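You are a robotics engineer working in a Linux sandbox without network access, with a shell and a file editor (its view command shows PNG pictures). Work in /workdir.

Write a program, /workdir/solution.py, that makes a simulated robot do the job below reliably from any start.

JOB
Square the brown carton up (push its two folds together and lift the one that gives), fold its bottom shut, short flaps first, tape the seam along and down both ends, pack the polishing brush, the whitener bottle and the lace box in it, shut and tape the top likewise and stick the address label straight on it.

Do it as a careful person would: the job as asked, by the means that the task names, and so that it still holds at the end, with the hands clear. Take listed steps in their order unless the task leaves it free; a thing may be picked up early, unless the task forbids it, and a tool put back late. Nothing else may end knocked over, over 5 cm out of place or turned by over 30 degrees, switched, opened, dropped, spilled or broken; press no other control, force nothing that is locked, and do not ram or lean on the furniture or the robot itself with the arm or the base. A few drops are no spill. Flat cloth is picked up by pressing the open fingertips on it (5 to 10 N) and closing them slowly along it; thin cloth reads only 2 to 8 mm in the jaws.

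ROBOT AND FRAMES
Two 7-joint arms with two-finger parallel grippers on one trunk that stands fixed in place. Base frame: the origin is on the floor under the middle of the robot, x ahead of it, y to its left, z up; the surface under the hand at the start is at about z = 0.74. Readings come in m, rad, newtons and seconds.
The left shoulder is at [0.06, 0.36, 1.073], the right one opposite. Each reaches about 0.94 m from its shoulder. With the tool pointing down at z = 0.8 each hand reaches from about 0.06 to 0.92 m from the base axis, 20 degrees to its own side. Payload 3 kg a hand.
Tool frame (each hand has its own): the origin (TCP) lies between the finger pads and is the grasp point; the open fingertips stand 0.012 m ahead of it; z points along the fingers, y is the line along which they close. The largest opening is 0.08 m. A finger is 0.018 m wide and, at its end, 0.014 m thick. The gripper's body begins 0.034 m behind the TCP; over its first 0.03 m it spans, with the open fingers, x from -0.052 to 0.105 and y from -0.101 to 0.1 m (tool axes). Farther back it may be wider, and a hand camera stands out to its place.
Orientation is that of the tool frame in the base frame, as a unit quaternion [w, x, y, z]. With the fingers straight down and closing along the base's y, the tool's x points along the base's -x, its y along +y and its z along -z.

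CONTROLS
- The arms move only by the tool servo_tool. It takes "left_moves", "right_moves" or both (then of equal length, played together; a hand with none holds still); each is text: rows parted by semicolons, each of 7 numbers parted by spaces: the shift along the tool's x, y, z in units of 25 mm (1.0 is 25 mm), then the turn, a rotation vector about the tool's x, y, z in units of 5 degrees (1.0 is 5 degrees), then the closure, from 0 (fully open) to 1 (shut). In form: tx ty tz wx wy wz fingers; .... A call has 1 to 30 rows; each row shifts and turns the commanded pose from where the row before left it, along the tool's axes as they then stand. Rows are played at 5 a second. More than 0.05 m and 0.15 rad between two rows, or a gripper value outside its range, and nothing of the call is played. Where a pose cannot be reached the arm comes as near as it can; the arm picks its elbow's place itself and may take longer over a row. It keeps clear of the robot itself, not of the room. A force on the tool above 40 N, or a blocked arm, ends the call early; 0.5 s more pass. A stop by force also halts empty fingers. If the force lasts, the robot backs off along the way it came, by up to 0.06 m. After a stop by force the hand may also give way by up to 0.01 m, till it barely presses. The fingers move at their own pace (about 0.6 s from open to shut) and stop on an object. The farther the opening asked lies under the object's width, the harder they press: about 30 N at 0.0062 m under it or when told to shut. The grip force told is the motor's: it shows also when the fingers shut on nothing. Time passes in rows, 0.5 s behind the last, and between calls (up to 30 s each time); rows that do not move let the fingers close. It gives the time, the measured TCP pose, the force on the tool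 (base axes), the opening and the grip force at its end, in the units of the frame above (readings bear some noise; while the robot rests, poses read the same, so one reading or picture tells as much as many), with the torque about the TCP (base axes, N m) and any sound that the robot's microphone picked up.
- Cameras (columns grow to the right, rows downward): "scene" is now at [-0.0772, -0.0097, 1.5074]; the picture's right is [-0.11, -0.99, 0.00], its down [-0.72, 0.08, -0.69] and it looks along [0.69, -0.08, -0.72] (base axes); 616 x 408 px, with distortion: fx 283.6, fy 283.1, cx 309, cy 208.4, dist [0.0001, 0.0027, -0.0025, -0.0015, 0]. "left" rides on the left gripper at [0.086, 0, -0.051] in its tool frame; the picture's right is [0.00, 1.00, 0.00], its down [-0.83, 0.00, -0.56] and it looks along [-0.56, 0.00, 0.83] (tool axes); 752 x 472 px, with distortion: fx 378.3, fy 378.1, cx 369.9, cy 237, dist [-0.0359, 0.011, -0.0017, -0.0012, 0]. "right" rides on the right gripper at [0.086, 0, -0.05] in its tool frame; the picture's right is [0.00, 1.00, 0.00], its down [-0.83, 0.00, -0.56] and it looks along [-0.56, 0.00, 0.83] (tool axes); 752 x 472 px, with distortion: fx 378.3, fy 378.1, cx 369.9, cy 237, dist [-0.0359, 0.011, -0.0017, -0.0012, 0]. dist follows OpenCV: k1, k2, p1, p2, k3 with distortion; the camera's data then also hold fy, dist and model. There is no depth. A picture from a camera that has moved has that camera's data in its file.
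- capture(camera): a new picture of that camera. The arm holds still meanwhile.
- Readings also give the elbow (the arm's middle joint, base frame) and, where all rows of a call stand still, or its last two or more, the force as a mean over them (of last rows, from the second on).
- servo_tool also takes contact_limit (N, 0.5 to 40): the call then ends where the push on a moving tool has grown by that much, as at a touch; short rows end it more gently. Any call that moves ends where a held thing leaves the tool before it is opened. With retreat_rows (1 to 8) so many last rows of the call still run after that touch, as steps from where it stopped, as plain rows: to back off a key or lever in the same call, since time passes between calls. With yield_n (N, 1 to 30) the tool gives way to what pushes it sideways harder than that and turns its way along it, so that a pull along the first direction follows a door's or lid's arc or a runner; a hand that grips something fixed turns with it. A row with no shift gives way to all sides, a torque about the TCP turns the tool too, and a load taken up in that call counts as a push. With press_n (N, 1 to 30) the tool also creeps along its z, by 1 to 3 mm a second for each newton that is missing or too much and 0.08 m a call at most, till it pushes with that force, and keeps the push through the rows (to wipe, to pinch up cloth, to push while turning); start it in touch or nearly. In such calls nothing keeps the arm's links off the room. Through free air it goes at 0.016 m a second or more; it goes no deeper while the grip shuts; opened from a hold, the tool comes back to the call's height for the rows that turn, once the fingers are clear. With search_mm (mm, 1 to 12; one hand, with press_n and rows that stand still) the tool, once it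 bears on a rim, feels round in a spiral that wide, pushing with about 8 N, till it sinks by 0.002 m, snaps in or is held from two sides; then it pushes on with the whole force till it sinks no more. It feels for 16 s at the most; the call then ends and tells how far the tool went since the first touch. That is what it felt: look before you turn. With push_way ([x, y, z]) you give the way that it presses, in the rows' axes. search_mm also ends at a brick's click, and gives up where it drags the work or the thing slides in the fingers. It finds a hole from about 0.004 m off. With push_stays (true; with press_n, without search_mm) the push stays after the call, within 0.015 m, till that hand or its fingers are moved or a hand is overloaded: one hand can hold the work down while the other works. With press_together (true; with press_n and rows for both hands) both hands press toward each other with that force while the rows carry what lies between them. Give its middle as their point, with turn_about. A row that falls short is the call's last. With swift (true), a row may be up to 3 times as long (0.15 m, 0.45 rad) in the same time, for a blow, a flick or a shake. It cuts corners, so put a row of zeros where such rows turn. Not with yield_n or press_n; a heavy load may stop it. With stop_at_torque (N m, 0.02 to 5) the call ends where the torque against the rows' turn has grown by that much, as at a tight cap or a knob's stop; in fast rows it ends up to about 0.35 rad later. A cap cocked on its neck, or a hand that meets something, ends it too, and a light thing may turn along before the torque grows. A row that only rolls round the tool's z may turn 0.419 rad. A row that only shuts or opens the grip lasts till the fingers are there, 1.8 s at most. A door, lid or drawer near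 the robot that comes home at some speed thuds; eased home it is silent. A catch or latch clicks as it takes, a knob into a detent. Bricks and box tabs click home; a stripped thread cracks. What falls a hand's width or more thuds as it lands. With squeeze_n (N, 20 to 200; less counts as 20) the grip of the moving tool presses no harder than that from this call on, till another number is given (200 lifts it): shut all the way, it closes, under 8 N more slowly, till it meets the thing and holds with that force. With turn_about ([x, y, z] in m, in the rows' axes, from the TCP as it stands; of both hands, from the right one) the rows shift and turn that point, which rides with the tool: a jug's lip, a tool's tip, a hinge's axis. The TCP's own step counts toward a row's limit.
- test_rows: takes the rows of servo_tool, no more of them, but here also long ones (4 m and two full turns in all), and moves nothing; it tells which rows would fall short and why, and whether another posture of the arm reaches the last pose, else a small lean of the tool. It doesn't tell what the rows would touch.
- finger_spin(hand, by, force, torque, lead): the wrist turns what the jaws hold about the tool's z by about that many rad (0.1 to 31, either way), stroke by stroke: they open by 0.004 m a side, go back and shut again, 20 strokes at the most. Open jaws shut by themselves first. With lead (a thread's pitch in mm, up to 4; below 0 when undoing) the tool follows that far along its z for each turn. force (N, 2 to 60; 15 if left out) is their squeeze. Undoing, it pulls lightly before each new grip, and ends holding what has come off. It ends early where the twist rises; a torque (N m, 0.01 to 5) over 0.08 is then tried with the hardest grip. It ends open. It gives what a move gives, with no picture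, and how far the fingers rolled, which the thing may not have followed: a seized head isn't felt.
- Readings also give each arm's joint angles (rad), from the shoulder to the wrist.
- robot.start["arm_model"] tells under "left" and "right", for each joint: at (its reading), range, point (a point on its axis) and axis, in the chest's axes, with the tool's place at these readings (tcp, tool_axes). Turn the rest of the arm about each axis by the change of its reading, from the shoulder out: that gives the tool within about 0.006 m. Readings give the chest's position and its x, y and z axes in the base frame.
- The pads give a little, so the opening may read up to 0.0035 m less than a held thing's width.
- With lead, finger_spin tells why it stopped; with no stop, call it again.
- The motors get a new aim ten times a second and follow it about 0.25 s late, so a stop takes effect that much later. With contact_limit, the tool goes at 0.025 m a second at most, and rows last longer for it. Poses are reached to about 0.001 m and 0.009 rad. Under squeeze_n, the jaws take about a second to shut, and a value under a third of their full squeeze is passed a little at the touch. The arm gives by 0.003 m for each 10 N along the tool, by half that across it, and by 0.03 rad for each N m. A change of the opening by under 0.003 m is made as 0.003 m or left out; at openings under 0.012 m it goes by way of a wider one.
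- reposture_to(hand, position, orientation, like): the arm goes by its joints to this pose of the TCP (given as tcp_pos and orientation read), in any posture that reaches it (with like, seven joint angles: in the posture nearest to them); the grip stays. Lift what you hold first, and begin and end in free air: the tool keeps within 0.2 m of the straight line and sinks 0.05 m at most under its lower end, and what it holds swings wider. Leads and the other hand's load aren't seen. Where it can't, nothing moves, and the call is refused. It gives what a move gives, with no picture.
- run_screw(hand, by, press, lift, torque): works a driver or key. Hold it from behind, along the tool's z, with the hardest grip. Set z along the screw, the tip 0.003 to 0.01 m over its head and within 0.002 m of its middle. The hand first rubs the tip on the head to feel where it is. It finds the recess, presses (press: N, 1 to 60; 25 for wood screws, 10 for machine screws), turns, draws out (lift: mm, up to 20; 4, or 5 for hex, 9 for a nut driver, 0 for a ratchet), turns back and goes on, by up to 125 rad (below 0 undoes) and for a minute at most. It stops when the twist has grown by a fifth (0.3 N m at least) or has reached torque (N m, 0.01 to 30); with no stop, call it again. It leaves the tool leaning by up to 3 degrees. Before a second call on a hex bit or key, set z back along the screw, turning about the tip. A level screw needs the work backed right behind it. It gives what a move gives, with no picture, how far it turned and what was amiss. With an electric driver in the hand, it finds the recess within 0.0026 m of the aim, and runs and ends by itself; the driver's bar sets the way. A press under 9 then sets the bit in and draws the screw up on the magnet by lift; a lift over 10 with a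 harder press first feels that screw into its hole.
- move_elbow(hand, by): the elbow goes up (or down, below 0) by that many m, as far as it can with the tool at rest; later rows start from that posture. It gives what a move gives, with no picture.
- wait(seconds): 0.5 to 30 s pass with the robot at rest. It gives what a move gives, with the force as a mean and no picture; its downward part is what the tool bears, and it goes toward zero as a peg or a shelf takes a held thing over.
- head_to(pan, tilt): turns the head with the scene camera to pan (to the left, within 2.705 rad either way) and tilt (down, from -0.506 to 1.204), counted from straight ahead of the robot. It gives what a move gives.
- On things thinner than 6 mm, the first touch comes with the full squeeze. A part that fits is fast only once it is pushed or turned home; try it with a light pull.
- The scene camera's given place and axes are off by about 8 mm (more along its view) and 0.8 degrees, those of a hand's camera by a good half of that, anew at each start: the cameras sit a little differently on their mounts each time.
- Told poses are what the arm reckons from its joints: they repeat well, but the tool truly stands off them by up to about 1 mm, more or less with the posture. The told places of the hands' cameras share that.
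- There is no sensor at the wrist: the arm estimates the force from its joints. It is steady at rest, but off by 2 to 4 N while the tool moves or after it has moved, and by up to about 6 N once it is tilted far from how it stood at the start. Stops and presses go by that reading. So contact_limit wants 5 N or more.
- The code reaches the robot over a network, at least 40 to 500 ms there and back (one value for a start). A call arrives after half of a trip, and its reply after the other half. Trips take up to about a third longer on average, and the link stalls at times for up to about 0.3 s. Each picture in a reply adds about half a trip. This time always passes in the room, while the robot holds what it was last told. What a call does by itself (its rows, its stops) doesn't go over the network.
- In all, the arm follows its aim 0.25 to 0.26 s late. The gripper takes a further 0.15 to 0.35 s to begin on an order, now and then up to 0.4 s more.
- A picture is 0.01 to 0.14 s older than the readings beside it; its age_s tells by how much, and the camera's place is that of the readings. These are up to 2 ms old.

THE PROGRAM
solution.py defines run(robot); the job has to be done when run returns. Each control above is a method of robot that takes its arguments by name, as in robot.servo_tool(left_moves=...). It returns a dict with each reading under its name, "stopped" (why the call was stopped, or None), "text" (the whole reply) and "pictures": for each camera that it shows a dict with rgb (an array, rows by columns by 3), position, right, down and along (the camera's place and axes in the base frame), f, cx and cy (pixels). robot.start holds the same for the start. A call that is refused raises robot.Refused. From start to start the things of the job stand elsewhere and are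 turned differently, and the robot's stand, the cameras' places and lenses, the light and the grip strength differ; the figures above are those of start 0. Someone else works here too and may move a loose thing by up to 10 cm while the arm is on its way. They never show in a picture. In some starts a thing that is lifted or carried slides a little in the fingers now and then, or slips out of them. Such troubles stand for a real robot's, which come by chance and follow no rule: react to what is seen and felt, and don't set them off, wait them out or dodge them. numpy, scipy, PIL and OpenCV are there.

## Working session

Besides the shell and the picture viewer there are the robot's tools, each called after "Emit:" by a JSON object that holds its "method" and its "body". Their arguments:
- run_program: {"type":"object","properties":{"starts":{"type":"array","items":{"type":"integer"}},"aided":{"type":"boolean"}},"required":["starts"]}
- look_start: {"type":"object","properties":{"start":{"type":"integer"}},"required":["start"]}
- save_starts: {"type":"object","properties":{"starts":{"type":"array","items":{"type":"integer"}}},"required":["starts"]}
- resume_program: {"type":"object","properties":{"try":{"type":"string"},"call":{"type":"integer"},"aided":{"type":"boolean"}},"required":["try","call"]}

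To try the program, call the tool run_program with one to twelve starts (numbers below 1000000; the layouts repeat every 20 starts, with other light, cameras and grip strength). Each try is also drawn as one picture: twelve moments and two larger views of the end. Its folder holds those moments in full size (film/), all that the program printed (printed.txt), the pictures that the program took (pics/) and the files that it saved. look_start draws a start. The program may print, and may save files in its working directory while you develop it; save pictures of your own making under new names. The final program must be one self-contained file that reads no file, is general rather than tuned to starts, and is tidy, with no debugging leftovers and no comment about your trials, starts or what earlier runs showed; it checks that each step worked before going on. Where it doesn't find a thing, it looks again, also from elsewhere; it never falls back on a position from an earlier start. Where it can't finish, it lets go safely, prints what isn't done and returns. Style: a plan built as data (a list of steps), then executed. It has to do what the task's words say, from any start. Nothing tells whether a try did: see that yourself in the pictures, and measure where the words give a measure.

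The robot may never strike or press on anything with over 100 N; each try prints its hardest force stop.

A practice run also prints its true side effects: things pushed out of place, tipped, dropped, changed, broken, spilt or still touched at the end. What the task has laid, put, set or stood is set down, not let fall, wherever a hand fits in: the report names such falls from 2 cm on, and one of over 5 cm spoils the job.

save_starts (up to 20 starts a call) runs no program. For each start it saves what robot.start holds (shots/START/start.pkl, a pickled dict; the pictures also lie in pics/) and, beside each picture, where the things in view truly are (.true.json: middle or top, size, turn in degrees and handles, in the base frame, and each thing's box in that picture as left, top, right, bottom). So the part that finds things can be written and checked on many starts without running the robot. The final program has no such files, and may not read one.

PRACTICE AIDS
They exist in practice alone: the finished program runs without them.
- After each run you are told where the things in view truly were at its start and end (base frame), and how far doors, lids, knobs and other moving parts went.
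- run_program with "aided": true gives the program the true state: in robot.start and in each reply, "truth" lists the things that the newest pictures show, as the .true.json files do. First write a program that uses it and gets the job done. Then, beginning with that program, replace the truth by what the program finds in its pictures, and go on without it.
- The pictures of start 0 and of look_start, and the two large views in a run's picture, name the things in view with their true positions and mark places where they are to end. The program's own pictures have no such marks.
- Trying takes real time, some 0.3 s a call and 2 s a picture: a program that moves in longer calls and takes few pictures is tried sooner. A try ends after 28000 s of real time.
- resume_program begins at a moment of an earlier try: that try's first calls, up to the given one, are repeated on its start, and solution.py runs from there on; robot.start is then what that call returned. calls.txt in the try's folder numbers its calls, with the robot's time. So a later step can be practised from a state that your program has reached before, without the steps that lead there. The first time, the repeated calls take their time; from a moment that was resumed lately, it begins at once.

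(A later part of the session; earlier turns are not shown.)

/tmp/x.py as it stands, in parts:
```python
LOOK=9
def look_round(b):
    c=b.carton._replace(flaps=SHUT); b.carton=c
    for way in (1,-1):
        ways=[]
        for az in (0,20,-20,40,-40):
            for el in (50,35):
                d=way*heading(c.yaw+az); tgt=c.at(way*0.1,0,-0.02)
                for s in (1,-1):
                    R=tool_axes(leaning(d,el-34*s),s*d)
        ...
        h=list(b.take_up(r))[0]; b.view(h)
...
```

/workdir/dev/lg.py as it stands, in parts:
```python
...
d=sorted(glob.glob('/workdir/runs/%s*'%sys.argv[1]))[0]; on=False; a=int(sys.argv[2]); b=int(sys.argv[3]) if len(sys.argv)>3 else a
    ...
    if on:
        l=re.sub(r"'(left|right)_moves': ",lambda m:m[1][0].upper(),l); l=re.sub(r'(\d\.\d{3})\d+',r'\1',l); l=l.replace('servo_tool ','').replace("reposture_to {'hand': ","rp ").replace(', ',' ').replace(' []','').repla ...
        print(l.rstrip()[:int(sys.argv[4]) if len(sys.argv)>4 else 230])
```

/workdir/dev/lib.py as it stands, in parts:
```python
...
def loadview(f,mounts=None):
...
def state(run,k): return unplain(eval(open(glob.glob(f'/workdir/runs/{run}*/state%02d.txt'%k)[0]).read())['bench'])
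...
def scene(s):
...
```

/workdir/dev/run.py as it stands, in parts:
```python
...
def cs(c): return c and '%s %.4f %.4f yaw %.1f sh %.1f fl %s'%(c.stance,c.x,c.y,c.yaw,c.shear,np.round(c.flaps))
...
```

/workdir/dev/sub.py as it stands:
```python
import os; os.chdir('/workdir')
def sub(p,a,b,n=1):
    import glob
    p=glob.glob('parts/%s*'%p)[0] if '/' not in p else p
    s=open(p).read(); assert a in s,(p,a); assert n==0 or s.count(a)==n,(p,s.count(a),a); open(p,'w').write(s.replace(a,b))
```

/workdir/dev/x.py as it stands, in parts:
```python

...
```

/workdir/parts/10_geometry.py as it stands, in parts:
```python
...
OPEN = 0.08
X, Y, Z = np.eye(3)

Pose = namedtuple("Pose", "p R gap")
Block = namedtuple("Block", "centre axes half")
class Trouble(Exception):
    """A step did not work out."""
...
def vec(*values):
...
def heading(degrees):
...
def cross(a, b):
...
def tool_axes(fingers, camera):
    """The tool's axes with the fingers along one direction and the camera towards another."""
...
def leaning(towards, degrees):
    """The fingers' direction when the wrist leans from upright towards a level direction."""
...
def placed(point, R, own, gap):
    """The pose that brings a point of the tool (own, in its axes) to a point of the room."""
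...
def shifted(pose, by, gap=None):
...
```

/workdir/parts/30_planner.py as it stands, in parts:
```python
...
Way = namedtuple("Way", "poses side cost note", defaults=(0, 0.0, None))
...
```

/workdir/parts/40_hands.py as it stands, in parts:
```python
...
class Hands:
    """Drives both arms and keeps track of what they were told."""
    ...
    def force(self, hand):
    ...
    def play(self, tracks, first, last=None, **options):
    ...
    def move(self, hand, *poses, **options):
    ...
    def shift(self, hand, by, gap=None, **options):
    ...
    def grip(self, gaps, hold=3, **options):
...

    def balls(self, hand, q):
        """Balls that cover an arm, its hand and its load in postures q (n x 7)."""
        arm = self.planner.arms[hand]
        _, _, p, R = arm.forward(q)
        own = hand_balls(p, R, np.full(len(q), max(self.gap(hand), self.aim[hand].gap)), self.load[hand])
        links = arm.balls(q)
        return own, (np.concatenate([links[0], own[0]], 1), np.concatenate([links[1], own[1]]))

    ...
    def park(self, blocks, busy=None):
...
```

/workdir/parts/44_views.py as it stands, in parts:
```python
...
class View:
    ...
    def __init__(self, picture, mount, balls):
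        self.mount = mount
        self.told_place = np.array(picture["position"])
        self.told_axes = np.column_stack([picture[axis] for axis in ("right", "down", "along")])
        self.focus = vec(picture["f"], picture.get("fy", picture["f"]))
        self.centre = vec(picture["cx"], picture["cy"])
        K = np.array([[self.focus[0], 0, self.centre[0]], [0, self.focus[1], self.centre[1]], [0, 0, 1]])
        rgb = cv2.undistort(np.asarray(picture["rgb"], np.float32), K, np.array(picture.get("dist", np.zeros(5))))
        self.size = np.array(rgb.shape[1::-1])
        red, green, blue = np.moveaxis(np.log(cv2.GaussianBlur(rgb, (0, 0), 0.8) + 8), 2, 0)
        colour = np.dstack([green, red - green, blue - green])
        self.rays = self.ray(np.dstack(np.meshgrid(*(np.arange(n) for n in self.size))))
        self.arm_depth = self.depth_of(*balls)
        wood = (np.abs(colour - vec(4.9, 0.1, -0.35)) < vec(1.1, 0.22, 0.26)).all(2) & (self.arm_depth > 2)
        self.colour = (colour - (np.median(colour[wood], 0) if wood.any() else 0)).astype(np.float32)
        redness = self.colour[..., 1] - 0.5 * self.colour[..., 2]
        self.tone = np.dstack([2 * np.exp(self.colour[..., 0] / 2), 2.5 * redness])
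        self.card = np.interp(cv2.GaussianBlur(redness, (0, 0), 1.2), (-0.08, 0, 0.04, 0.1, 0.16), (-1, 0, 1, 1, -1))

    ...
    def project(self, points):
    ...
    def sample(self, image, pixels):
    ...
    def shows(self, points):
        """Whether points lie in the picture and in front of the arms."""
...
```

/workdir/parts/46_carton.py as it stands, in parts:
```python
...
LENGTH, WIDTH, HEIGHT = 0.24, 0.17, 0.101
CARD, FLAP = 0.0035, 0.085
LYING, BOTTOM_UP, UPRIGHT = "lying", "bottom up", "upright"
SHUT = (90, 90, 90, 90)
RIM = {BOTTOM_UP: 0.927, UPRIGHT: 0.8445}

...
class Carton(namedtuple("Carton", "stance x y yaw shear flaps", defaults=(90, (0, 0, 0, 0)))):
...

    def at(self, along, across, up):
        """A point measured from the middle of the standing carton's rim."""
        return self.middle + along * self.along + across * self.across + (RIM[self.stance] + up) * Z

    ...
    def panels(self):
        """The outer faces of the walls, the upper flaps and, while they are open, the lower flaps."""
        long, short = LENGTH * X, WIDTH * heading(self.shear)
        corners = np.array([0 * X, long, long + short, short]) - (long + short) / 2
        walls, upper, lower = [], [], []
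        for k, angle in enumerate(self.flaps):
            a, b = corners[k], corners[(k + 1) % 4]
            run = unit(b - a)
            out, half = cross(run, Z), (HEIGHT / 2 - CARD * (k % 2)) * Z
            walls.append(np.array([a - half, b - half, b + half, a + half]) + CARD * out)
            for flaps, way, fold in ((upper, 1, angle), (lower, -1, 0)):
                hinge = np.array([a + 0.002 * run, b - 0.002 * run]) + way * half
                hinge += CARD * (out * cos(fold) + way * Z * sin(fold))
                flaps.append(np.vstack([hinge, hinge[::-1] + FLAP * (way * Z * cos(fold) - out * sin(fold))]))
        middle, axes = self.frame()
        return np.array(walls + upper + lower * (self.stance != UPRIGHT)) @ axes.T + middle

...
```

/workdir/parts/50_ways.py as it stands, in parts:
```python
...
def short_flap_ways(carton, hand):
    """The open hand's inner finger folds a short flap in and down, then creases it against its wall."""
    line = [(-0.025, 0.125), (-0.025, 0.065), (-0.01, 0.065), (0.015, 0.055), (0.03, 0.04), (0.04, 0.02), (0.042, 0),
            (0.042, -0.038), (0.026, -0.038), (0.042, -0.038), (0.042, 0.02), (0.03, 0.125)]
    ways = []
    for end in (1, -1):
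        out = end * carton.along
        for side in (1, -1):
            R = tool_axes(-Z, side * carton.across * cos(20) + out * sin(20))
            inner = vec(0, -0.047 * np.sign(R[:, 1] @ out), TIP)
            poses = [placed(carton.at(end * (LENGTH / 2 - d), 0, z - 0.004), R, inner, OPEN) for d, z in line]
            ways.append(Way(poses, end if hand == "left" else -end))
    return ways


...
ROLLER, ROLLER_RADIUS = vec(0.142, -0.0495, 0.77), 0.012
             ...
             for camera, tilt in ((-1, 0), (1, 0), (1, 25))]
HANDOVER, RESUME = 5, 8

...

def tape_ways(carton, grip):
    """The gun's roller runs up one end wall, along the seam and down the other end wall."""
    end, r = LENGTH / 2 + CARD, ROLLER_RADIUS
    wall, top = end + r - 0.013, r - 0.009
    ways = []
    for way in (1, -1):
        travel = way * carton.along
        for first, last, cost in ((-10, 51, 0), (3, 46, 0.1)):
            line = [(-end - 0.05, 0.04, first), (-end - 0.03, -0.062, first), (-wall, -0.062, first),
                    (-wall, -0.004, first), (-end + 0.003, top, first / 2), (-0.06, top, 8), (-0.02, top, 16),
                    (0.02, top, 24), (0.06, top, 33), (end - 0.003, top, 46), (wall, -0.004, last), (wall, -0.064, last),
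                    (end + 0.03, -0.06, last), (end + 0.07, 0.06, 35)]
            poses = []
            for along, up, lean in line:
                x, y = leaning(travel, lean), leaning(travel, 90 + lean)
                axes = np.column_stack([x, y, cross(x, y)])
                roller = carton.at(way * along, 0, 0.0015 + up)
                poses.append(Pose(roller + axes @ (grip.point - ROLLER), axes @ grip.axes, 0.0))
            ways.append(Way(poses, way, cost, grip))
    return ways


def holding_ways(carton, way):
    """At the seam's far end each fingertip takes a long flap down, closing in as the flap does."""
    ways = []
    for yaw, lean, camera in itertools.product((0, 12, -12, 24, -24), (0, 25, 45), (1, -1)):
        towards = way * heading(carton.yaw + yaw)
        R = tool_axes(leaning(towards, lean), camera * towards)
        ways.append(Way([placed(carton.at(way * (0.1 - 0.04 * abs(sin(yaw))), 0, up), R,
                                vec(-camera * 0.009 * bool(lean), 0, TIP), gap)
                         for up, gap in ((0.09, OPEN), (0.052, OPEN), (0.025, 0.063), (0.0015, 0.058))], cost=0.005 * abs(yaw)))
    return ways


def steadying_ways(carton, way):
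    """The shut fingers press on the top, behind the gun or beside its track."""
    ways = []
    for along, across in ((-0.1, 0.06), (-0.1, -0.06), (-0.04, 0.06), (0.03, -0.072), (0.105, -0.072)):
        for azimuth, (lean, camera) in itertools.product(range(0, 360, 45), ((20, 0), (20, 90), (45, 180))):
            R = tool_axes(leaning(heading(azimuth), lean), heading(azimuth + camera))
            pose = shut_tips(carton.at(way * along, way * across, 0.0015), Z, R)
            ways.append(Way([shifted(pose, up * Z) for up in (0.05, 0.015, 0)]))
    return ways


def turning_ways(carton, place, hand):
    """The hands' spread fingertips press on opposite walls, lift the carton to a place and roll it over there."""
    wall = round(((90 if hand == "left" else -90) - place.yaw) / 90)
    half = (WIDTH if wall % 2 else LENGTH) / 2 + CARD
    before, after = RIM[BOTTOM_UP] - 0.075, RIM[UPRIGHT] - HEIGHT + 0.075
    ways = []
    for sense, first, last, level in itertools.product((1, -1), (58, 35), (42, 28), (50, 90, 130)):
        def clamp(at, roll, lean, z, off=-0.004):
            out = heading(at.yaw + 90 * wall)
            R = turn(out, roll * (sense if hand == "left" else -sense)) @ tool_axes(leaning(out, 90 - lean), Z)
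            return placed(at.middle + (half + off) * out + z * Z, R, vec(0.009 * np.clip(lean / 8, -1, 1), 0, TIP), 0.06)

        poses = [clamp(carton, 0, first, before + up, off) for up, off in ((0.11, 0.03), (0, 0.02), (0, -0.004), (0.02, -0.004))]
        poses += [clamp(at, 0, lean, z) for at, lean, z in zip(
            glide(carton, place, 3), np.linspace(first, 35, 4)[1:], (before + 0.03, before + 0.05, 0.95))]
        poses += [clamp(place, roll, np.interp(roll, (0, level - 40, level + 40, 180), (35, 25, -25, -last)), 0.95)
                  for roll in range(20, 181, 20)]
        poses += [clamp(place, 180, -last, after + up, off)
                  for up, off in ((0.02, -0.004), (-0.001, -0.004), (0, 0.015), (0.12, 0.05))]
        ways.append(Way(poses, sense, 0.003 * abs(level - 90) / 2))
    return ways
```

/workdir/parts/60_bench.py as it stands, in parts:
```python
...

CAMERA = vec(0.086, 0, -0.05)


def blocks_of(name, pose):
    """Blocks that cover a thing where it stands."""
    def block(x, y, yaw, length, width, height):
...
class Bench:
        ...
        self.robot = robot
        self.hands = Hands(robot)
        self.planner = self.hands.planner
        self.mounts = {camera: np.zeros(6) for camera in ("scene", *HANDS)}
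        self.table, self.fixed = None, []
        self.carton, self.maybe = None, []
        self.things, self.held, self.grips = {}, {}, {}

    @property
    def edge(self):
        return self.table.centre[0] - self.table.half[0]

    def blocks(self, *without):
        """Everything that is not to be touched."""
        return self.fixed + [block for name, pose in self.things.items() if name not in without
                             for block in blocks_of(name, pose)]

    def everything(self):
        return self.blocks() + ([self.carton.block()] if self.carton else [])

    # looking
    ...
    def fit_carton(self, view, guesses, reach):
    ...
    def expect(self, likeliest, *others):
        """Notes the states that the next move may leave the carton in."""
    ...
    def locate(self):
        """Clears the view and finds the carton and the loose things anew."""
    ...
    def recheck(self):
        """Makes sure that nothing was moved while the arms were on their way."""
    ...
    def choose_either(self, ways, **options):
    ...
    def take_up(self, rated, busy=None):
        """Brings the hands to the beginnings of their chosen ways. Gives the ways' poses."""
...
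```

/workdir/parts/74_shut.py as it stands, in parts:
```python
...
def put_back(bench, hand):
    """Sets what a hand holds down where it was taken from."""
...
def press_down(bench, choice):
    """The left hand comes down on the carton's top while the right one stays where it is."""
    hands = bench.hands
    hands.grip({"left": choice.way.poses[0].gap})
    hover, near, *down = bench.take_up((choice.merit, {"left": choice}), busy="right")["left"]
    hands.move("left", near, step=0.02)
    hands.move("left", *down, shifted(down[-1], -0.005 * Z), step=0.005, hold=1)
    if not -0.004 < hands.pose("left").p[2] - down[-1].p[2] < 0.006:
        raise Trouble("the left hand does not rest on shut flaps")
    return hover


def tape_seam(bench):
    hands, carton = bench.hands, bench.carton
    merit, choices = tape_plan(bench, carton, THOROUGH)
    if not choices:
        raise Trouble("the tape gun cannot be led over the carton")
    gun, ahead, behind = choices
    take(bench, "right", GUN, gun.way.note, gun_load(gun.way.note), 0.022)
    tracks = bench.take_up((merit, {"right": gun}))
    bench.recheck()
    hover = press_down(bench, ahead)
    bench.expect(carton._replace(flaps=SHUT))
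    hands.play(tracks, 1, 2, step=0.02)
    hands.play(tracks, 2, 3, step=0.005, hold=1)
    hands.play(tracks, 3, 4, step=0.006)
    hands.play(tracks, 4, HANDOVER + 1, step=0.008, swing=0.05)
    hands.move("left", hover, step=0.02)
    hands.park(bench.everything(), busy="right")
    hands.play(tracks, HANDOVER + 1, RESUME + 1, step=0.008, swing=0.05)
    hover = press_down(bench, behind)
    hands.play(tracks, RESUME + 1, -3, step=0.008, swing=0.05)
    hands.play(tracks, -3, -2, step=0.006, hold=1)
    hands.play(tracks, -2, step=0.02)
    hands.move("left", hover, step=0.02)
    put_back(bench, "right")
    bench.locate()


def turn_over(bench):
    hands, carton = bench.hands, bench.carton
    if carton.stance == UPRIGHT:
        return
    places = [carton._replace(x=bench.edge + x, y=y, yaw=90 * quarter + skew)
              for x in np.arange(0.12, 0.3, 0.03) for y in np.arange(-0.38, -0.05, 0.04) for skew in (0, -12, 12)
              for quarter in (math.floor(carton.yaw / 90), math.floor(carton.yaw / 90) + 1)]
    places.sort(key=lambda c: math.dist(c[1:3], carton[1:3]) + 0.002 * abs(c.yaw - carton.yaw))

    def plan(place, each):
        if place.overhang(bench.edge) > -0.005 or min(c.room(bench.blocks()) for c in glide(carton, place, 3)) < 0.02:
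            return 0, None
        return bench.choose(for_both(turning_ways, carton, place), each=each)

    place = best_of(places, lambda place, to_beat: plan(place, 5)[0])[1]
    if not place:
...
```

View /workdir/my/m.png

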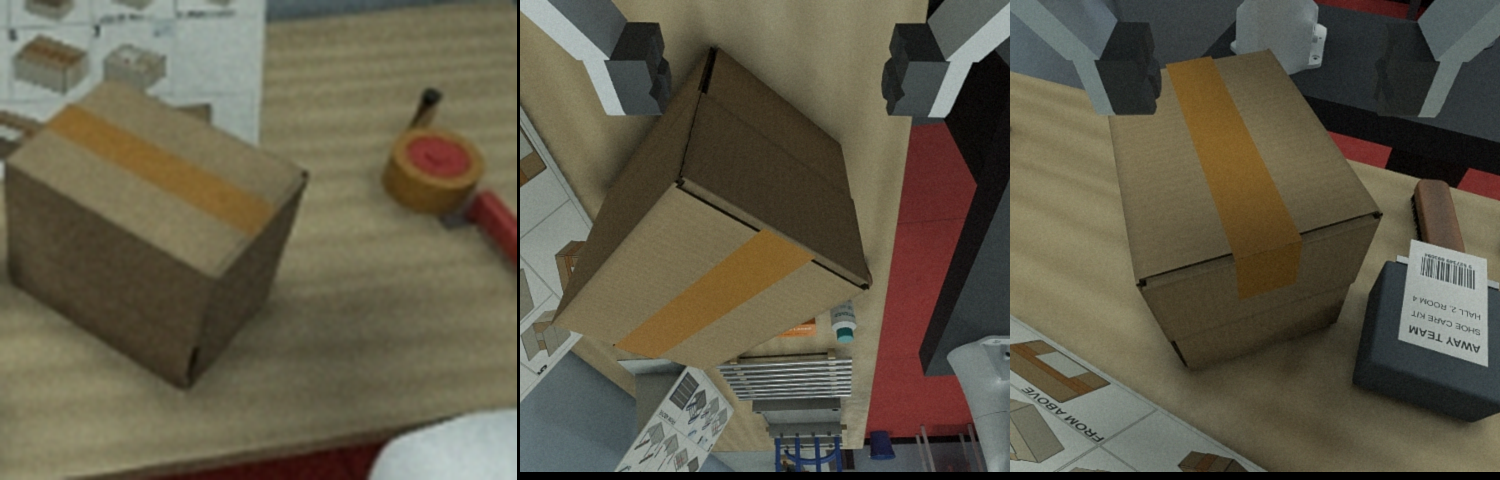

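```bash
cd /workdir; cat > /tmp/e.py <<'E'
exec(open('/workdir/dev/sub.py').read())
sub('50','wall, top = end + r - 0.013, r - 0.009','wall, top = end + r - 0.012, r - 0.007')
sub('50','''(0.02, top, 24), (0.06, top, 33), (end - 0.003, top, 46), (wall, -0.004, last), (wall, -0.064, last),
                    (end + 0.03, -0.06, last), (end + 0.07, 0.06, 35)]''','''(0.02, top, 24), (0.06, top, 33), (end + 0.002, top, last), (end + r + 0.004, 0, last),
                    (wall, -0.002, last), (wall, -0.06, last), (end + 0.03, -0.058, last), (end + 0.07, 0.06, 35)]''')
sub('74','''    hands.play(tracks, RESUME + 1, -3, step=0.008, swing=0.05)
''','''    hands.play(tracks, RESUME + 1, -5, step=0.008, swing=0.05)
    hands.play(tracks, -5, -3, step=0.004, hold=1)
''')
sub('46','''        walls, upper, lower = [], [], []
''','''        walls, upper, lower = [], [], []
        bare = (FLAP - TAPE / 2, 0.002) if self.shut else (FLAP, FLAP)
''')
sub('46','''            for flaps, way, fold in ((upper, 1, angle), (lower, -1, 0)):''','''            for flaps, way, fold, reach in ((upper, 1, angle, bare[k % 2]), (lower, -1, 0, FLAP)):''')
sub('46','hinge[::-1] + FLAP * (way','hinge[::-1] + reach * (way')
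sub('46','CARD, FLAP = 0.0035, 0.085','CARD, FLAP, TAPE = 0.0035, 0.085, 0.048')
sub('46','''    def at(self, along, across, up):''','''    @property
    def shut(self):
        return min(self.flaps[::2]) > 78

    def at(self, along, across, up):''')
sub('46','''"""The outer faces of the walls, the upper flaps and, while they are open, the lower flaps."""''','''"""The bare outer faces of the walls, the upper flaps and, while they are open, the lower flaps."""''')
E
python3 /tmp/e.py; cat > dev/f11.py <<'E'
exec(open('/workdir/dev/lib.py').read())
b=scene(5); vars(b).update(state('038',9))
fs=sorted(glob.glob('runs/038*/view*.pkl'))[-1:]+sorted(glob.glob('runs/039*/view*.pkl'))
c=b.carton
v=loadview(fs[0])
for fl in ((48,90,48,90),SHUT):
    f=b.fit_carton(v,[c._replace(flaps=fl,shear=90)],0.03); print(cs(f[0]),f[1])
c=f[0]
for f in fs:
    v=loadview(f); print(v.name)
    for nm,P in (('seam',[c.at(a,0,0.0035) for a in np.arange(-.115,.12,.023)]),('flap',[c.at(a,0.05,0.0035) for a in (-.1,0,.1)]),('w+',[c.at(.1235,0,-z) for z in (.008,.02,.03,.04,.05,.07)]),('w-',[c.at(-.1235,0,-z) for z in (.008,.02,.03,.04,.05,.07)])):
        col=v.sample(v.colour,v.project(np.array(P))[None])[0]; print(' ',nm,np.round(col[:,1]-.5*col[:,2],2))
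E
python3 dev/f11.py
```

```text
bottom up 0.5083 -0.2433 yaw -139.2 sh 91.7 fl [51. 88. 48. 89.] 0.7193491
bottom up 0.5083 -0.2439 yaw -138.9 sh 91.1 fl [89. 90. 92. 90.] 0.7782751
scene
  seam [0.29 0.45 0.43 0.45 0.45 0.41 0.41 0.41 0.43 0.4  0.32]
  flap [0.05 0.04 0.03]
  w+ [0.13 0.08 0.07 0.06 0.06 0.07]
  w- [0.27 0.25 0.09 0.04 0.03 0.03]
right
  seam [0.16 0.32 0.36 0.37 0.37 0.39 0.38 0.41 0.43 0.42 0.39]
  flap [0.02 0.03 0.03]
  w+ [0.06 0.09 0.09 0.06 0.11 0.12]
  w- [0.31 0.32 0.33 0.1  0.02 0.02]
right
  seam [0.42 0.41 0.44 0.45 0.44 0.47 0.44 0.44 0.45 0.43 0.13]
  flap [ 0.04  0.03 -0.21]
  w+ [0.43 0.41 0.42 0.43 0.44 0.45]
  w- [0.47 0.51 0.46 0.48 0.52 0.11]
```

```bash
cd /workdir; cat > /tmp/e.py <<'E'
exec(open('/workdir/dev/sub.py').read())
sub('46','BOTTOM_UP: 0.927, UPRIGHT: 0.8445','BOTTOM_UP: 0.9255, UPRIGHT: 0.844')
sub('50','0, z - 0.004), R, inner','0, z - 0.003), R, inner')
sub('50','0, 0.0015 + up)','0, CARD + up)')
sub('50','(0.0015, 0.058)','(CARD, 0.058)')
sub('50','way * across, 0.0015)','way * across, CARD)')
sub('50','''def turning_ways(''','''def inspecting_ways(carton, way):
    """The hand's camera looks at one end of the seam and the wall below it."""
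    ways = []
    for yaw, slant, camera in itertools.product((0, 25, -25), (48, 36, 24), (1, -1)):
        out = way * heading(carton.yaw + yaw)
        eye = carton.at(way * 0.09, 0, 0) - 0.28 * leaning(out, slant)
        pose = placed(eye, tool_axes(leaning(out, slant - 30 * camera), camera * out), CAMERA, OPEN)
        ways.append(Way([pose], cost=0.004 * abs(yaw) + 0.015 * (48 - slant)))
    return ways


def turning_ways(''')
sub('60','''CAMERA = vec(0.086, 0, -0.05)


''','')
sub('10','X, Y, Z = np.eye(3)\n','X, Y, Z = np.eye(3)\nCAMERA = np.array([0.086, 0, -0.05])\n')
sub('44','''        redness = self.colour[..., 1] - 0.5 * self.colour[..., 2]
''','''        self.redness = redness = self.colour[..., 1] - 0.5 * self.colour[..., 2]
''')
sub('74','''    put_back(bench, "right")
    bench.locate()
''','''    put_back(bench, "right")
    if not bench.locate().shut:
        raise Trouble("the tape does not hold the flaps")
    check_tape(bench)


def check_tape(bench):
    """Looks with a hand's camera whether the tape runs along each half of the seam and down its end."""
    carton = bench.carton
    for way in (1, -1):
        rated = bench.choose_either(inspecting_ways(carton, way), bulk=[carton.block()])
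        view = bench.view(*bench.take_up(rated))
        seam = [carton.at(way * along, 0, CARD) for along in np.arange(0, 0.115, 0.01)]
        wall = [carton.at(way * (LENGTH / 2 + CARD), 0, -down) for down in np.arange(0.01, 0.045, 0.008)]
        points = np.array(seam + wall)
        bare = view.shows(points) & (view.sample(cv2.dilate(view.redness, np.ones((5, 5))), view.project(points)) < 0.22)
        if bare.sum() > 1:
            raise Trouble("there are gaps in the tape")
''')
E
python3 /tmp/e.py; ./mk.py from 036 8 10
```

```text
runs/036_start5 317.4 ['118 317.4 s reposture_to\n']
```

Emit:
{"method": "resume_program", "body": {"try": "036_start5", "call": 119, "aided": true}}

```text
start 5: the program ran to its end; ended at 433 s after 50 calls; force stops 0; side effects: none; picture: runs/040_start5/film.png
truly, at the start (base frame, m): brown carton middle [0.514, -0.248, 0.742], turned -89.0 degrees; polishing brush middle [0.385, -0.021, 0.759], turned -164.0 degrees; brown carton inside top [0.469, -0.249, 0.828], turned -89.0 degrees; whitener bottle middle [0.37, 0.09, 0.775], turned -24.0 degrees; lace box middle [0.462, 0.131, 0.755], turned 178.0 degrees; address label middle [0.523, -0.015, 0.815], turned -87.0 degrees; label feeder middle [0.549, -0.013, 0.777], turned -87.0 degrees; brown carton back bottom flap middle [0.423, -0.42, 0.752], turned to 0.0 degrees (shut 90.0, open 0.0); brown carton front bottom flap middle [0.42, -0.25, 0.742], turned to 0.0 degrees (shut 90.0, open 0.0); brown carton left bottom flap middle [0.423, -0.215, 0.749], turned to 0.0 degrees (shut 90.0, open 0.0); brown carton back wall middle [0.517, -0.418, 0.752], turned to 178.0 degrees (shut 90.0, open 0.0); brown carton left wall middle [0.513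, -0.213, 0.749], turned to 2.0 degrees (shut 90.0, open 0.0); brown carton back top flap middle [0.61, -0.416, 0.752], turned to 0.0 degrees (shut 90.0, open 0.0); brown carton front top flap middle [0.608, -0.247, 0.742], turned to 0.0 degrees (shut 90.0, open 0.0); brown carton left top flap middle [0.603, -0.212, 0.749], turned to 0.0 degrees (shut 90.0, open 0.0); steel rod middle [0.505, 0.302, 0.762], turned 0.0 degrees
truly, at the end (base frame, m): brown carton middle [0.446, -0.192, 0.876], turned -140.0 degrees; polishing brush middle [0.385, -0.021, 0.759], turned -164.0 degrees; brown carton inside top [0.501, -0.258, 0.921], turned -140.0 degrees; whitener bottle middle [0.37, 0.09, 0.775], turned -24.0 degrees; lace box middle [0.462, 0.131, 0.755], turned 178.0 degrees; address label middle [0.523, -0.015, 0.815], turned -87.0 degrees; brown carton right wall middle [0.408, -0.336, 0.876], turned to 90.5 degrees (shut 90.0, open 0.0); brown carton right bottom flap middle [0.441, -0.308, 0.921], turned to 92.7 degrees (shut 90.0, open 0.0); brown carton back bottom flap middle [0.531, -0.291, 0.927], turned to 90.1 degrees (shut 90.0, open 0.0); brown carton right top flap middle [0.409, -0.336, 0.787], turned to 0.5 degrees (shut 90.0, open 0.0); brown carton back wall middle [0.558, -0.324, 0.876], turned to 89.5 degrees (shut 90.0, open 0.0); brown carton front bottom flap middle [0.473, -0.225, 0.927], turned to 90.4 degrees (shut 90.0, open 0.0); brown carton back top flap middle [0.558, -0.323, 0.783], turned to 1.3 degrees (shut 90.0, open 0.0); brown carton front top flap middle [0.446, -0.192, 0.783], turned to 0.3 degrees (shut 90.0, open 0.0); red tape gun middle [0.573, -0.652, 0.769], turned 8.0 degrees; steel rod middle [0.505, 0.404, 0.762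], turned 0.0 degrees
truly, parts that move: brown carton back bottom flap turns from 90 (shut) to 0 (open) degrees: 0 at the start, 0 to 90.1 on the way, 90.1 at the end; brown carton front bottom flap turns from 90 (shut) to 0 (open) degrees: 0 at the start, 0 to 90.4 on the way, 90.4 at the end; brown carton left bottom flap turns from 90 (shut) to 0 (open) degrees: 0 at the start, 0 to 92.2 on the way, 92.2 at the end; brown carton back wall turns from 90 (shut) to 0 (open) degrees: 178 at the start, 89.5 to 178 on the way, 89.5 at the end; brown carton left wall turns from 90 (shut) to 0 (open) degrees: 2 at the start, 2 to 2 on the way, 2 at the end; brown carton back top flap turns from 90 (shut) to 0 (open) degrees: 0 at the start, 0 to 1.3 on the way, 1.3 at the end; brown carton front top flap turns from 90 (shut) to 0 (open) degrees: 0 at the start, -0.1 to 0.8 on the way, 0.3 at the end; brown carton left top flap turns from 90 (shut) to 0 (open) degrees: 0 at the start, -1.3 to 0 on the way, -1.3 at the end
FAILED 8 tape the bottom Trouble('there are gaps in the tape') ['tape_seam:1655', 'check_tape:1669']
8 tape the bottom t=432 real 141 cpu 5 bottom up 0.4987 -0.2568 yaw -139.9 sh 91.4 fl [89. 90. 91. 90.] | [0.446, -0.192, 0.876] -140.0/90 RBF=93 BBF=90 FBF=90
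```

```bash
cd /workdir; dev/lg.py 040 8 9 260 | sed -n '17,90p' | grep -v ' rp '
```

```text
352.5 {L2} l p[.443 -.300 .989] F[-.2 .4 .7] g79.6/0 r p[.661 -.112 1.158] F[-2.6 -3.1 -3.3] g22.1/45
355.8 {L13} l p[.443 -.300 .942] F[1.6 .8 11.0] g58.0/0 r p[.661 -.112 1.158] F[-2.6 -3.2 -3.3] g22.1/45
357.8 {R6} l p[.443 -.300 .941] F[-.2 2.0 1.0] g58.0/0 r p[.645 -.124 1.057] F[-.1 -4.4 -3.2] g22.1/45
359.9 {R7} l p[.442 -.302 .941] F[-.8 -2.0 8.8] g58.2/0 r p[.624 -.143 1.056] F[3.4 .5 -2.9] g22.1/44
362.6 {R10} l p[.441 -.302 .941] F[-1.8 -2.0 8.9] g58.5/0 r p[.624 -.143 1.114] F[2.5 -.3 -3.1] g22.1/45 ['heard: rip rip']
366.0 {R13} l p[.442 -.301 .940] F[-1.2 -2.4 5.8] g58.5/0 r p[.563 -.196 1.129] F[.3 -3.6 13.5] g24.7/44 ['heard: rip']
367.7 {L5} l p[.442 -.300 1.028] F[-.3 .1 -1.3] g8.1/0 r p[.563 -.196 1.129] F[-.4 -3.2 13.9] g22.1/45 ['heard: rip']
38.9 {R27} l p[.421 .399 1.199] F[-.6 -.5 .8] g8.1/0 r p[.410 -.328 1.111] F[-1.3 -2.2 9.1] g21.8/45 ['heard: rip rip rip']
383.8 {L4} l p[.419 .399 1.199] F[.7 -.8 .5] g.0/35 r p[.410 -.328 1.111] F[-1.9 -2.6 9.8] g21.8/45
388.9 {L2} l p[.548 -.121 .958] F[-.8 1.4 1.8] g.0/34 r p[.410 -.328 1.111] F[-1.5 -2.6 9.7] g21.8/45
39.7 {L5} l p[.549 -.121 .942] F[-.7 -.6 7.2] g.0/34 r p[.410 -.328 1.111] F[-1.2 -2.4 9.1] g21.8/45
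394.2 {R14} l p[.549 -.121 .942] F[-1.1 -.4 7.6] g.0/35 r p[.332 -.395 1.088] F[-2.1 -3.4 5.6] g21.8/45 ['heard: rip rip']
396.9 {R10} l p[.549 -.121 .942] F[-.9 -.6 7.4] g.0/35 r p[.333 -.394 1.083] F[-2.7 -4.5 12.0] g22.4/45 ['heard: rip']
399.9 {R11} l p[.549 -.121 .942] F[.6 -2.2 6.7] g.0/34 r p[.333 -.394 1.025] F[-4.2 -3.6 15.2] g31.2/44 ['heard: rip']
402.4 {R9} l p[.549 -.121 .942] F[-.5 -.9 6.5] g.0/35 r p[.304 -.420 1.159] F[-.7 -3.9 -2.7] g22.1/46 ['heard: rip']
403.7 {L3} l p[.549 -.121 .993] F[-.4 .7 -.2] g.0/34 r p[.304 -.420 1.159] F[-.8 -4.6 -3.7] g22.1/45
417.1 {R6} l p[.42 .4 1.199] F[-.3 .7 1.1] g.0/34 r p[.534 -.674 .789] F[-1.4 1.8 -2.9] g22.1/44
419.0 {R6} l p[.420 .4 1.199] F[.1 1.2 .5] g.0/35 r p[.534 -.673 .769] F[-1.1 1.3 -4.2] g22.1/45
42.9 {R4} l p[.420 .4 1.199] F[-.1 1.5 -.1] g.0/35 r p[.534 -.674 .770] F[-2.4 2.4 .2] g6.1/0
422.7 {R5} l p[.420 .399 1.199] F[.6 .0 .7] g.0/35 r p[.535 -.673 .879] F[-2.5 1.0 .1] g6.1/0
426.8 capture 'scene'} [.446 -.192 .876] -14.0/90 RBF=93 BBF=90 FBF=90 LBF=92
431.9 capture 'right'} [.446 -.192 .876] -14.0/90 RBF=93 BBF=90 FBF=90
431.9 capture 'scene'} [.446 -.192 .876] -14.0/90 RBF=93 BBF=90 FBF=90
```

```bash
cd /workdir; cat > dev/trace.py <<'E'
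_follow=Hands.follow
def _traced(self,tracks,*a,**k):
    try: return _follow(self,tracks,*a,**k)
    finally:
        if TRACE(self):
            for c in TRACE_CAMS: self.robot.capture(camera=c)
Hands.follow=_traced
E
(echo "TRACE=lambda h: len(h.load['right'][0]) and h.pose('right').p[1]>-0.55; TRACE_CAMS=['scene']"; cat dev/trace.py) > /tmp/x.py; python3 - <<'E'
exec(open('/workdir/dev/sub.py').read())
sub('dev/lg.py',".replace('0.','.')","")
sub('dev/lg.py',"        print(l.rstrip()","        l=re.sub(r'(?<![\\d.])0\\.','.',l)\n        print(l.rstrip()")
E
./mk.py from 036 8 9 /tmp/x.py
```

```text
runs/036_start5 317.4 ['118 317.4 s reposture_to\n']
```

Emit:
{"method": "resume_program", "body": {"try": "036_start5", "call": 119, "aided": true}}

```text
start 5: the program ran to its end; ended at 439 s after 67 calls; force stops 0; side effects: none; picture: runs/041_start5/film.png
truly, at the start (base frame, m): brown carton middle [0.514, -0.248, 0.742], turned -89.0 degrees; polishing brush middle [0.385, -0.021, 0.759], turned -164.0 degrees; brown carton inside top [0.469, -0.249, 0.828], turned -89.0 degrees; whitener bottle middle [0.37, 0.09, 0.775], turned -24.0 degrees; lace box middle [0.462, 0.131, 0.755], turned 178.0 degrees; address label middle [0.523, -0.015, 0.815], turned -87.0 degrees; label feeder middle [0.549, -0.013, 0.777], turned -87.0 degrees; brown carton back bottom flap middle [0.423, -0.42, 0.752], turned to 0.0 degrees (shut 90.0, open 0.0); brown carton front bottom flap middle [0.42, -0.25, 0.742], turned to 0.0 degrees (shut 90.0, open 0.0); brown carton left bottom flap middle [0.423, -0.215, 0.749], turned to 0.0 degrees (shut 90.0, open 0.0); brown carton back wall middle [0.517, -0.418, 0.752], turned to 178.0 degrees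 (shut 90.0, open 0.0); brown carton left wall middle [0.513, -0.213, 0.749], turned to 2.0 degrees (shut 90.0, open 0.0); brown carton back top flap middle [0.61, -0.416, 0.752], turned to 0.0 degrees (shut 90.0, open 0.0); brown carton front top flap middle [0.608, -0.247, 0.742], turned to 0.0 degrees (shut 90.0, open 0.0); brown carton left top flap middle [0.603, -0.212, 0.749], turned to 0.0 degrees (shut 90.0, open 0.0); steel rod middle [0.505, 0.302, 0.762], turned 0.0 degrees
truly, at the end (base frame, m): brown carton middle [0.464, -0.18, 0.876], turned -136.0 degrees; polishing brush middle [0.385, -0.021, 0.759], turned -164.0 degrees; brown carton inside top [0.525, -0.243, 0.921], turned -136.0 degrees; whitener bottle middle [0.37, 0.09, 0.775], turned -24.0 degrees; lace box middle [0.462, 0.131, 0.755], turned 178.0 degrees; address label middle [0.523, -0.015, 0.815], turned -87.0 degrees; brown carton right wall middle [0.437, -0.327, 0.876], turned to 90.4 degrees (shut 90.0, open 0.0); brown carton right bottom flap middle [0.468, -0.297, 0.921], turned to 92.6 degrees (shut 90.0, open 0.0); brown carton back bottom flap middle [0.556, -0.273, 0.927], turned to 90.3 degrees (shut 90.0, open 0.0); brown carton right top flap middle [0.438, -0.327, 0.787], turned to 0.5 degrees (shut 90.0, open 0.0); brown carton back wall middle [0.586, -0.304, 0.876], turned to 89.6 degrees (shut 90.0, open 0.0); brown carton front bottom flap middle [0.494, -0.211, 0.927], turned to 90.4 degrees (shut 90.0, open 0.0); brown carton back top flap middle [0.585, -0.304, 0.783], turned to 0.9 degrees (shut 90.0, open 0.0); red tape gun middle [0.577, -0.651, 0.769], turned 8.0 degrees; brown carton front top flap middle [0.464, -0.18, 0.783], turned to 0.2 degrees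 (shut 90.0, open 0.0); brown carton left top flap middle [0.613, -0.157, 0.787], turned to -1.3 degrees (shut 90.0, open 0.0)
truly, parts that move: brown carton back bottom flap turns from 90 (shut) to 0 (open) degrees: 0 at the start, 0 to 90.3 on the way, 90.3 at the end; brown carton front bottom flap turns from 90 (shut) to 0 (open) degrees: 0 at the start, 0 to 90.4 on the way, 90.4 at the end; brown carton left bottom flap turns from 90 (shut) to 0 (open) degrees: 0 at the start, 0 to 92.3 on the way, 92.2 at the end; brown carton back wall turns from 90 (shut) to 0 (open) degrees: 178 at the start, 89.6 to 178 on the way, 89.6 at the end; brown carton left wall turns from 90 (shut) to 0 (open) degrees: 2 at the start, 2 to 2 on the way, 2 at the end; brown carton back top flap turns from 90 (shut) to 0 (open) degrees: 0 at the start, 0 to 0.9 on the way, 0.9 at the end; brown carton front top flap turns from 90 (shut) to 0 (open) degrees: 0 at the start, -0.1 to 0.7 on the way, 0.2 at the end; brown carton left top flap turns from 90 (shut) to 0 (open) degrees: 0 at the start, -1.3 to 0 on the way, -1.3 at the end
FAILED 8 tape the bottom Trouble('there are gaps in the tape') ['tape_seam:1655', 'check_tape:1669']
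8 tape the bottom t=438 real 149 cpu 5 bottom up 0.5211 -0.2417 yaw -135.4 sh 91.3 fl [88. 90. 91. 90.] | [0.464, -0.18, 0.876] -136.0/90 RBF=93 BBF=90 FBF=90
```

```bash
cd /workdir; dev/lg.py 041 8 9 260 | sed -n '17,90p' | grep -v ' rp ' | cut -c1-150
```

```text
352.6 {L2} l p[.442 -.300 .989] F[-1.0 -.2 .6] g79.6/0 r p[.661 -.112 1.158] F[-3.0 -4.3 -2.2] g22.1/45
352.6 capture 'scene'} [.458 -.176 .876] -139.0/90 RBF=92 FBF=44 BBF=49 LBF=92
356.3 {L13} l p[.443 -.300 .942] F[.0 2.4 11.2] g58.0/0 r p[.661 -.112 1.158] F[-3.0 -4.5 -2.2] g22.1/45
356.3 capture 'scene'} [.459 -.178 .876] -139.0/90 RBF=92 FBF=88 BBF=88 LBF=92
358.6 {R6} l p[.443 -.301 .941] F[-.3 1.6 10.4] g58.0/0 r p[.646 -.125 1.056] F[-.8 -3.0 -2.8] g22.1/45
358.6 capture 'scene'} [.459 -.178 .876] -139.0/90 RBF=92 FBF=88 BBF=88 LBF=92
361.1 {R7} l p[.442 -.302 .941] F[-1.2 -2.1 8.2] g58.2/0 r p[.624 -.144 1.056] F[5.2 1.0 -2.8] g22.1/45
361.1 capture 'scene'} [.457 -.179 .876] -139.0/90 RBF=92 FBF=88 BBF=88 LBF=92
364.2 {R10} l p[.442 -.302 .941] F[-2.0 -.8 8.2] g58.5/0 r p[.624 -.143 1.114] F[3.3 -1.4 -1.2] g22.1/46 ['heard: rip rip']
364.2 capture 'scene'} [.457 -.179 .876] -139.0/90 RBF=92 FBF=89 BBF=89 LBF=92
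367.9 {R13} l p[.442 -.301 .939] F[-2.9 -2.0 4.5] g58.2/0 r p[.562 -.196 1.129] F[.8 -3.4 14.3] g22.1/45 ['heard: rip rip']
367.9 capture 'scene'} [.452 -.184 .876] -140.0/90 RBF=93 FBF=90 BBF=90 LBF=92
370.0 {L5} l p[.443 -.300 1.027] F[.1 -.3 .2] g80.1/0 r p[.562 -.196 1.129] F[.2 -2.2 14.6] g22.1/44
370.0 capture 'scene'} [.452 -.184 .876] -140.0/90 RBF=93 FBF=90 BBF=90 LBF=92
383.6 {R27} l p[.420 .399 1.200] F[.3 .2 1.0] g80.1/0 r p[.410 -.327 1.111] F[.0 -1.5 7.2] g21.8/45 ['heard: rip rip rip']
383.6 capture 'scene'} [.452 -.184 .876] -140.0/90 RBF=93 FBF=90 BBF=90 LBF=92
386.9 {L4} l p[.420 .399 1.200] F[.2 .1 1.0] g.0/33 r p[.410 -.328 1.111] F[-.4 -2.0 7.3] g21.8/45
386.9 capture 'scene'} [.452 -.184 .876] -140.0/90 RBF=93 FBF=90 BBF=90 LBF=92
392.4 {L2} l p[.549 -.121 .959] F[-.8 .5 .1] g.0/33 r p[.410 -.328 1.111] F[-2.2 -3.8 9.4] g21.8/45
392.4 capture 'scene'} [.452 -.184 .876] -140.0/90 LBF=92 FBF=90 BBF=90 RBF=93
394.4 {L5} l p[.549 -.121 .942] F[-1.0 .2 7.7] g.0/32 r p[.410 -.328 1.111] F[-2.0 -3.8 9.1] g21.8/45
394.4 capture 'scene'} [.452 -.184 .876] -140.0/90 LBF=92 FBF=90 BBF=90 RBF=93
398.3 {R14} l p[.549 -.121 .942] F[1.4 .7 8.0] g.0/32 r p[.332 -.395 1.088] F[-.4 -3.3 4.6] g21.8/45 ['heard: rip rip']
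398.3 capture 'scene'} [.452 -.184 .876] -140.0/90 LBF=92 FBF=90 BBF=90 RBF=93
401.4 {R10} l p[.551 -.118 .942] F[1.5 3.3 5.9] g.0/32 r p[.331 -.398 1.084] F[-13.1 -12.4 18.6] g22.1/45
401.4 capture 'scene'} [.46 -.177 .876] -139.0/90 LBF=92 FBF=90 BBF=90 RBF=93
404.7 {R11} l p[.551 -.119 .942] F[3.0 3.1 7.4] g.0/33 r p[.333 -.394 1.020] F[-4.2 -5.7 -2.9] g22.1/45 ['heard: rip']
404.7 capture 'scene'} [.465 -.18 .876] -136.0/90 LBF=92 FBF=90 BBF=90 RBF=93
407.6 {R9} l p[.550 -.120 .942] F[1.7 1.1 6.9] g.0/32 r p[.303 -.420 1.16] F[-2.1 -2.3 -3.7] g22.1/45 ['heard: snap']
407.6 capture 'scene'} [.464 -.18 .876] -136.0/90 LBF=92 FBF=90 BBF=90 RBF=93
409.3 {L3} l p[.550 -.121 .993] F[.0 .4 .0] g.0/32 r p[.304 -.419 1.159] F[-1.0 -3.3 -3.7] g22.1/45
409.3 capture 'scene'} [.464 -.18 .876] -136.0/90 LBF=92 FBF=90 BBF=90 RBF=93
423.0 {R6} l p[.420 .399 1.199] F[.9 .4 .5] g.0/33 r p[.534 -.673 .789] F[-.6 2.1 -3.7] g22.1/45
424.9 {R6} l p[.420 .399 1.199] F[1.0 .4 .5] g.0/32 r p[.534 -.674 .77] F[-.7 .2 -4.0] g22.1/45
426.9 {R4} l p[.420 .399 1.199] F[1.0 .2 .7] g.0/32 r p[.534 -.673 .770] F[.7 1.4 -.4] g60.1/0
428.6 {R5} l p[.420 .399 1.199] F[.5 .2 .4] g.0/33 r p[.534 -.673 .879] F[-.7 2.3 .2] g60.1/0
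432.5 capture 'scene'} [.464 -.18 .876] -136.0/90 RBF=93 BBF=90 FBF=90 LBF=92
437.7 capture 'right'} [.464 -.18 .876] -136.0/90 RBF=93 BBF=90 FBF=90
437.7 capture 'scene'} [.464 -.18 .876] -136.0/90 RBF=93 BBF=90 FBF=90
```

```bash
cd /workdir; cat > /tmp/e.py <<'E'
exec(open('/workdir/dev/sub.py').read())
s=open('parts/50_ways.py').read()
a=s.index('def tape_ways'); b=s.index('def holding_ways')
s=s[:a]+'''def tape_ways(carton, grip):
    """The gun's roller runs up one end wall, along the seam and down the other end wall, just touching."""
    end, r = LENGTH / 2 + CARD, ROLLER_RADIUS
    ways = []
    for way in (1, -1):
        travel = way * carton.along
        for first, last, cost in ((-10, 51, 0), (3, 46, 0.1)):
            line = [(-end - 0.05, 0.04, first), (-end - 0.04, -0.058, first), (-end - r, -0.058, first),
                    (-end - r, r + 0.01, first),
                    (-end + 0.008, r, first / 2), (-end + 0.003, r, first / 2), (-0.06, r, 8), (-0.02, r, 16),
                    (0.02, r - 0.001, 24), (0.06, r - 0.001, 33), (end - 0.003, r - 0.002, last), (end + 0.025, r, last),
                    (end + 0.025, -0.014, last), (end + r, -0.014, last), (end + r, -0.001, last), (end + r, -0.056, last),
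                    (end + 0.035, -0.055, last), (end + 0.07, 0.06, 35)]
            poses = []
            for along, up, lean in line:
                x, y = leaning(travel, lean), leaning(travel, 90 + lean)
                axes = np.column_stack([x, y, cross(x, y)])
                roller = carton.at(way * along, 0, CARD + up)
                poses.append(Pose(roller + axes @ (grip.point - ROLLER), axes @ grip.axes, 0.0))
            ways.append(Way(poses, way, cost, grip))
    return ways


'''+s[b:]
s=s.replace('HANDOVER, RESUME = 5, 8','HANDOVER, RESUME = 6, 9')
open('parts/50_ways.py','w').write(s)
sub('40','''    def balls(self, hand, q):
        """Balls that cover an arm,''','''    def lean_on(self, hand, touch, way, newtons):
        """Feels for a surface that is expected at a pose, until it pushes back or the grip yields. Gives the offset."""
        self.move(hand, shifted(touch, -0.009 * way), step=0.01, hold=1)
        free, gap, missing = self.force(hand) @ way, self.gap(hand), newtons
        while missing > 0.1 * newtons and self.gap(hand) < gap + 0.0006:
            if (self.aim[hand].p - touch.p) @ way > 0.03:
                raise Trouble(f"the {hand} hand felt nothing")
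            self.shift(hand, np.clip(missing / 2000, 0.0015, 0.004) * way, hold=1)
            missing = newtons + self.force(hand) @ way - free
        return self.aim[hand].p - touch.p

    def balls(self, hand, q):
        """Balls that cover an arm,''')
s=open('parts/74_shut.py').read()
a=s.index('    tracks = bench.take_up((merit, {"right": gun}))'); b=s.index('    put_back(bench, "right")')
s=s[:a]+'''    poses, travel = bench.take_up((merit, {"right": gun}))["right"], gun.way.side * carton.along
    bench.recheck()

    def lead(first, last, offset, step=0.008):
        hands.move("right", *(shifted(pose, offset) for pose in poses[first:last]), step=step, swing=0.05)

    hover = press_down(bench, ahead)
    bench.expect(carton._replace(flaps=SHUT))
    lead(1, 2, 0, 0.02)
    wall = hands.lean_on("right", poses[2], travel, WALL_PUSH)
    lead(3, 4, wall, 0.006)
    drift = wall - WALL_GIVE * travel
    top = drift + hands.lean_on("right", shifted(poses[4], drift), -Z, TOP_PUSH)
    lead(5, HANDOVER + 1, top)
    hands.move("left", hover, step=0.02)
    hands.park(bench.everything(), busy="right")
    lead(HANDOVER + 1, RESUME + 1, top)
    hover = press_down(bench, behind)
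    lead(RESUME + 1, -6, top)
    lead(-6, -5, drift)
    wall = drift + hands.lean_on("right", shifted(poses[-5], drift), -travel, WALL_PUSH)
    lead(-4, -2, wall, 0.006)
    hands.move("right", *poses[-2:], step=0.02)
    hands.move("left", hover, step=0.02)
'''+s[b:]
s=s.replace("shifted(down[-1], -0.005 * Z)","shifted(down[-1], -0.01 * Z)")
s=s.replace('''def tape_seam(bench):''','''WALL_PUSH, WALL_GIVE, TOP_PUSH = 6.5, 0.008, 14


def tape_seam(bench):''')
open('parts/74_shut.py','w').write(s)
E
python3 /tmp/e.py; ./mk.py from 036 8 10
```

```text
runs/036_start5 317.4 ['118 317.4 s reposture_to\n']
```

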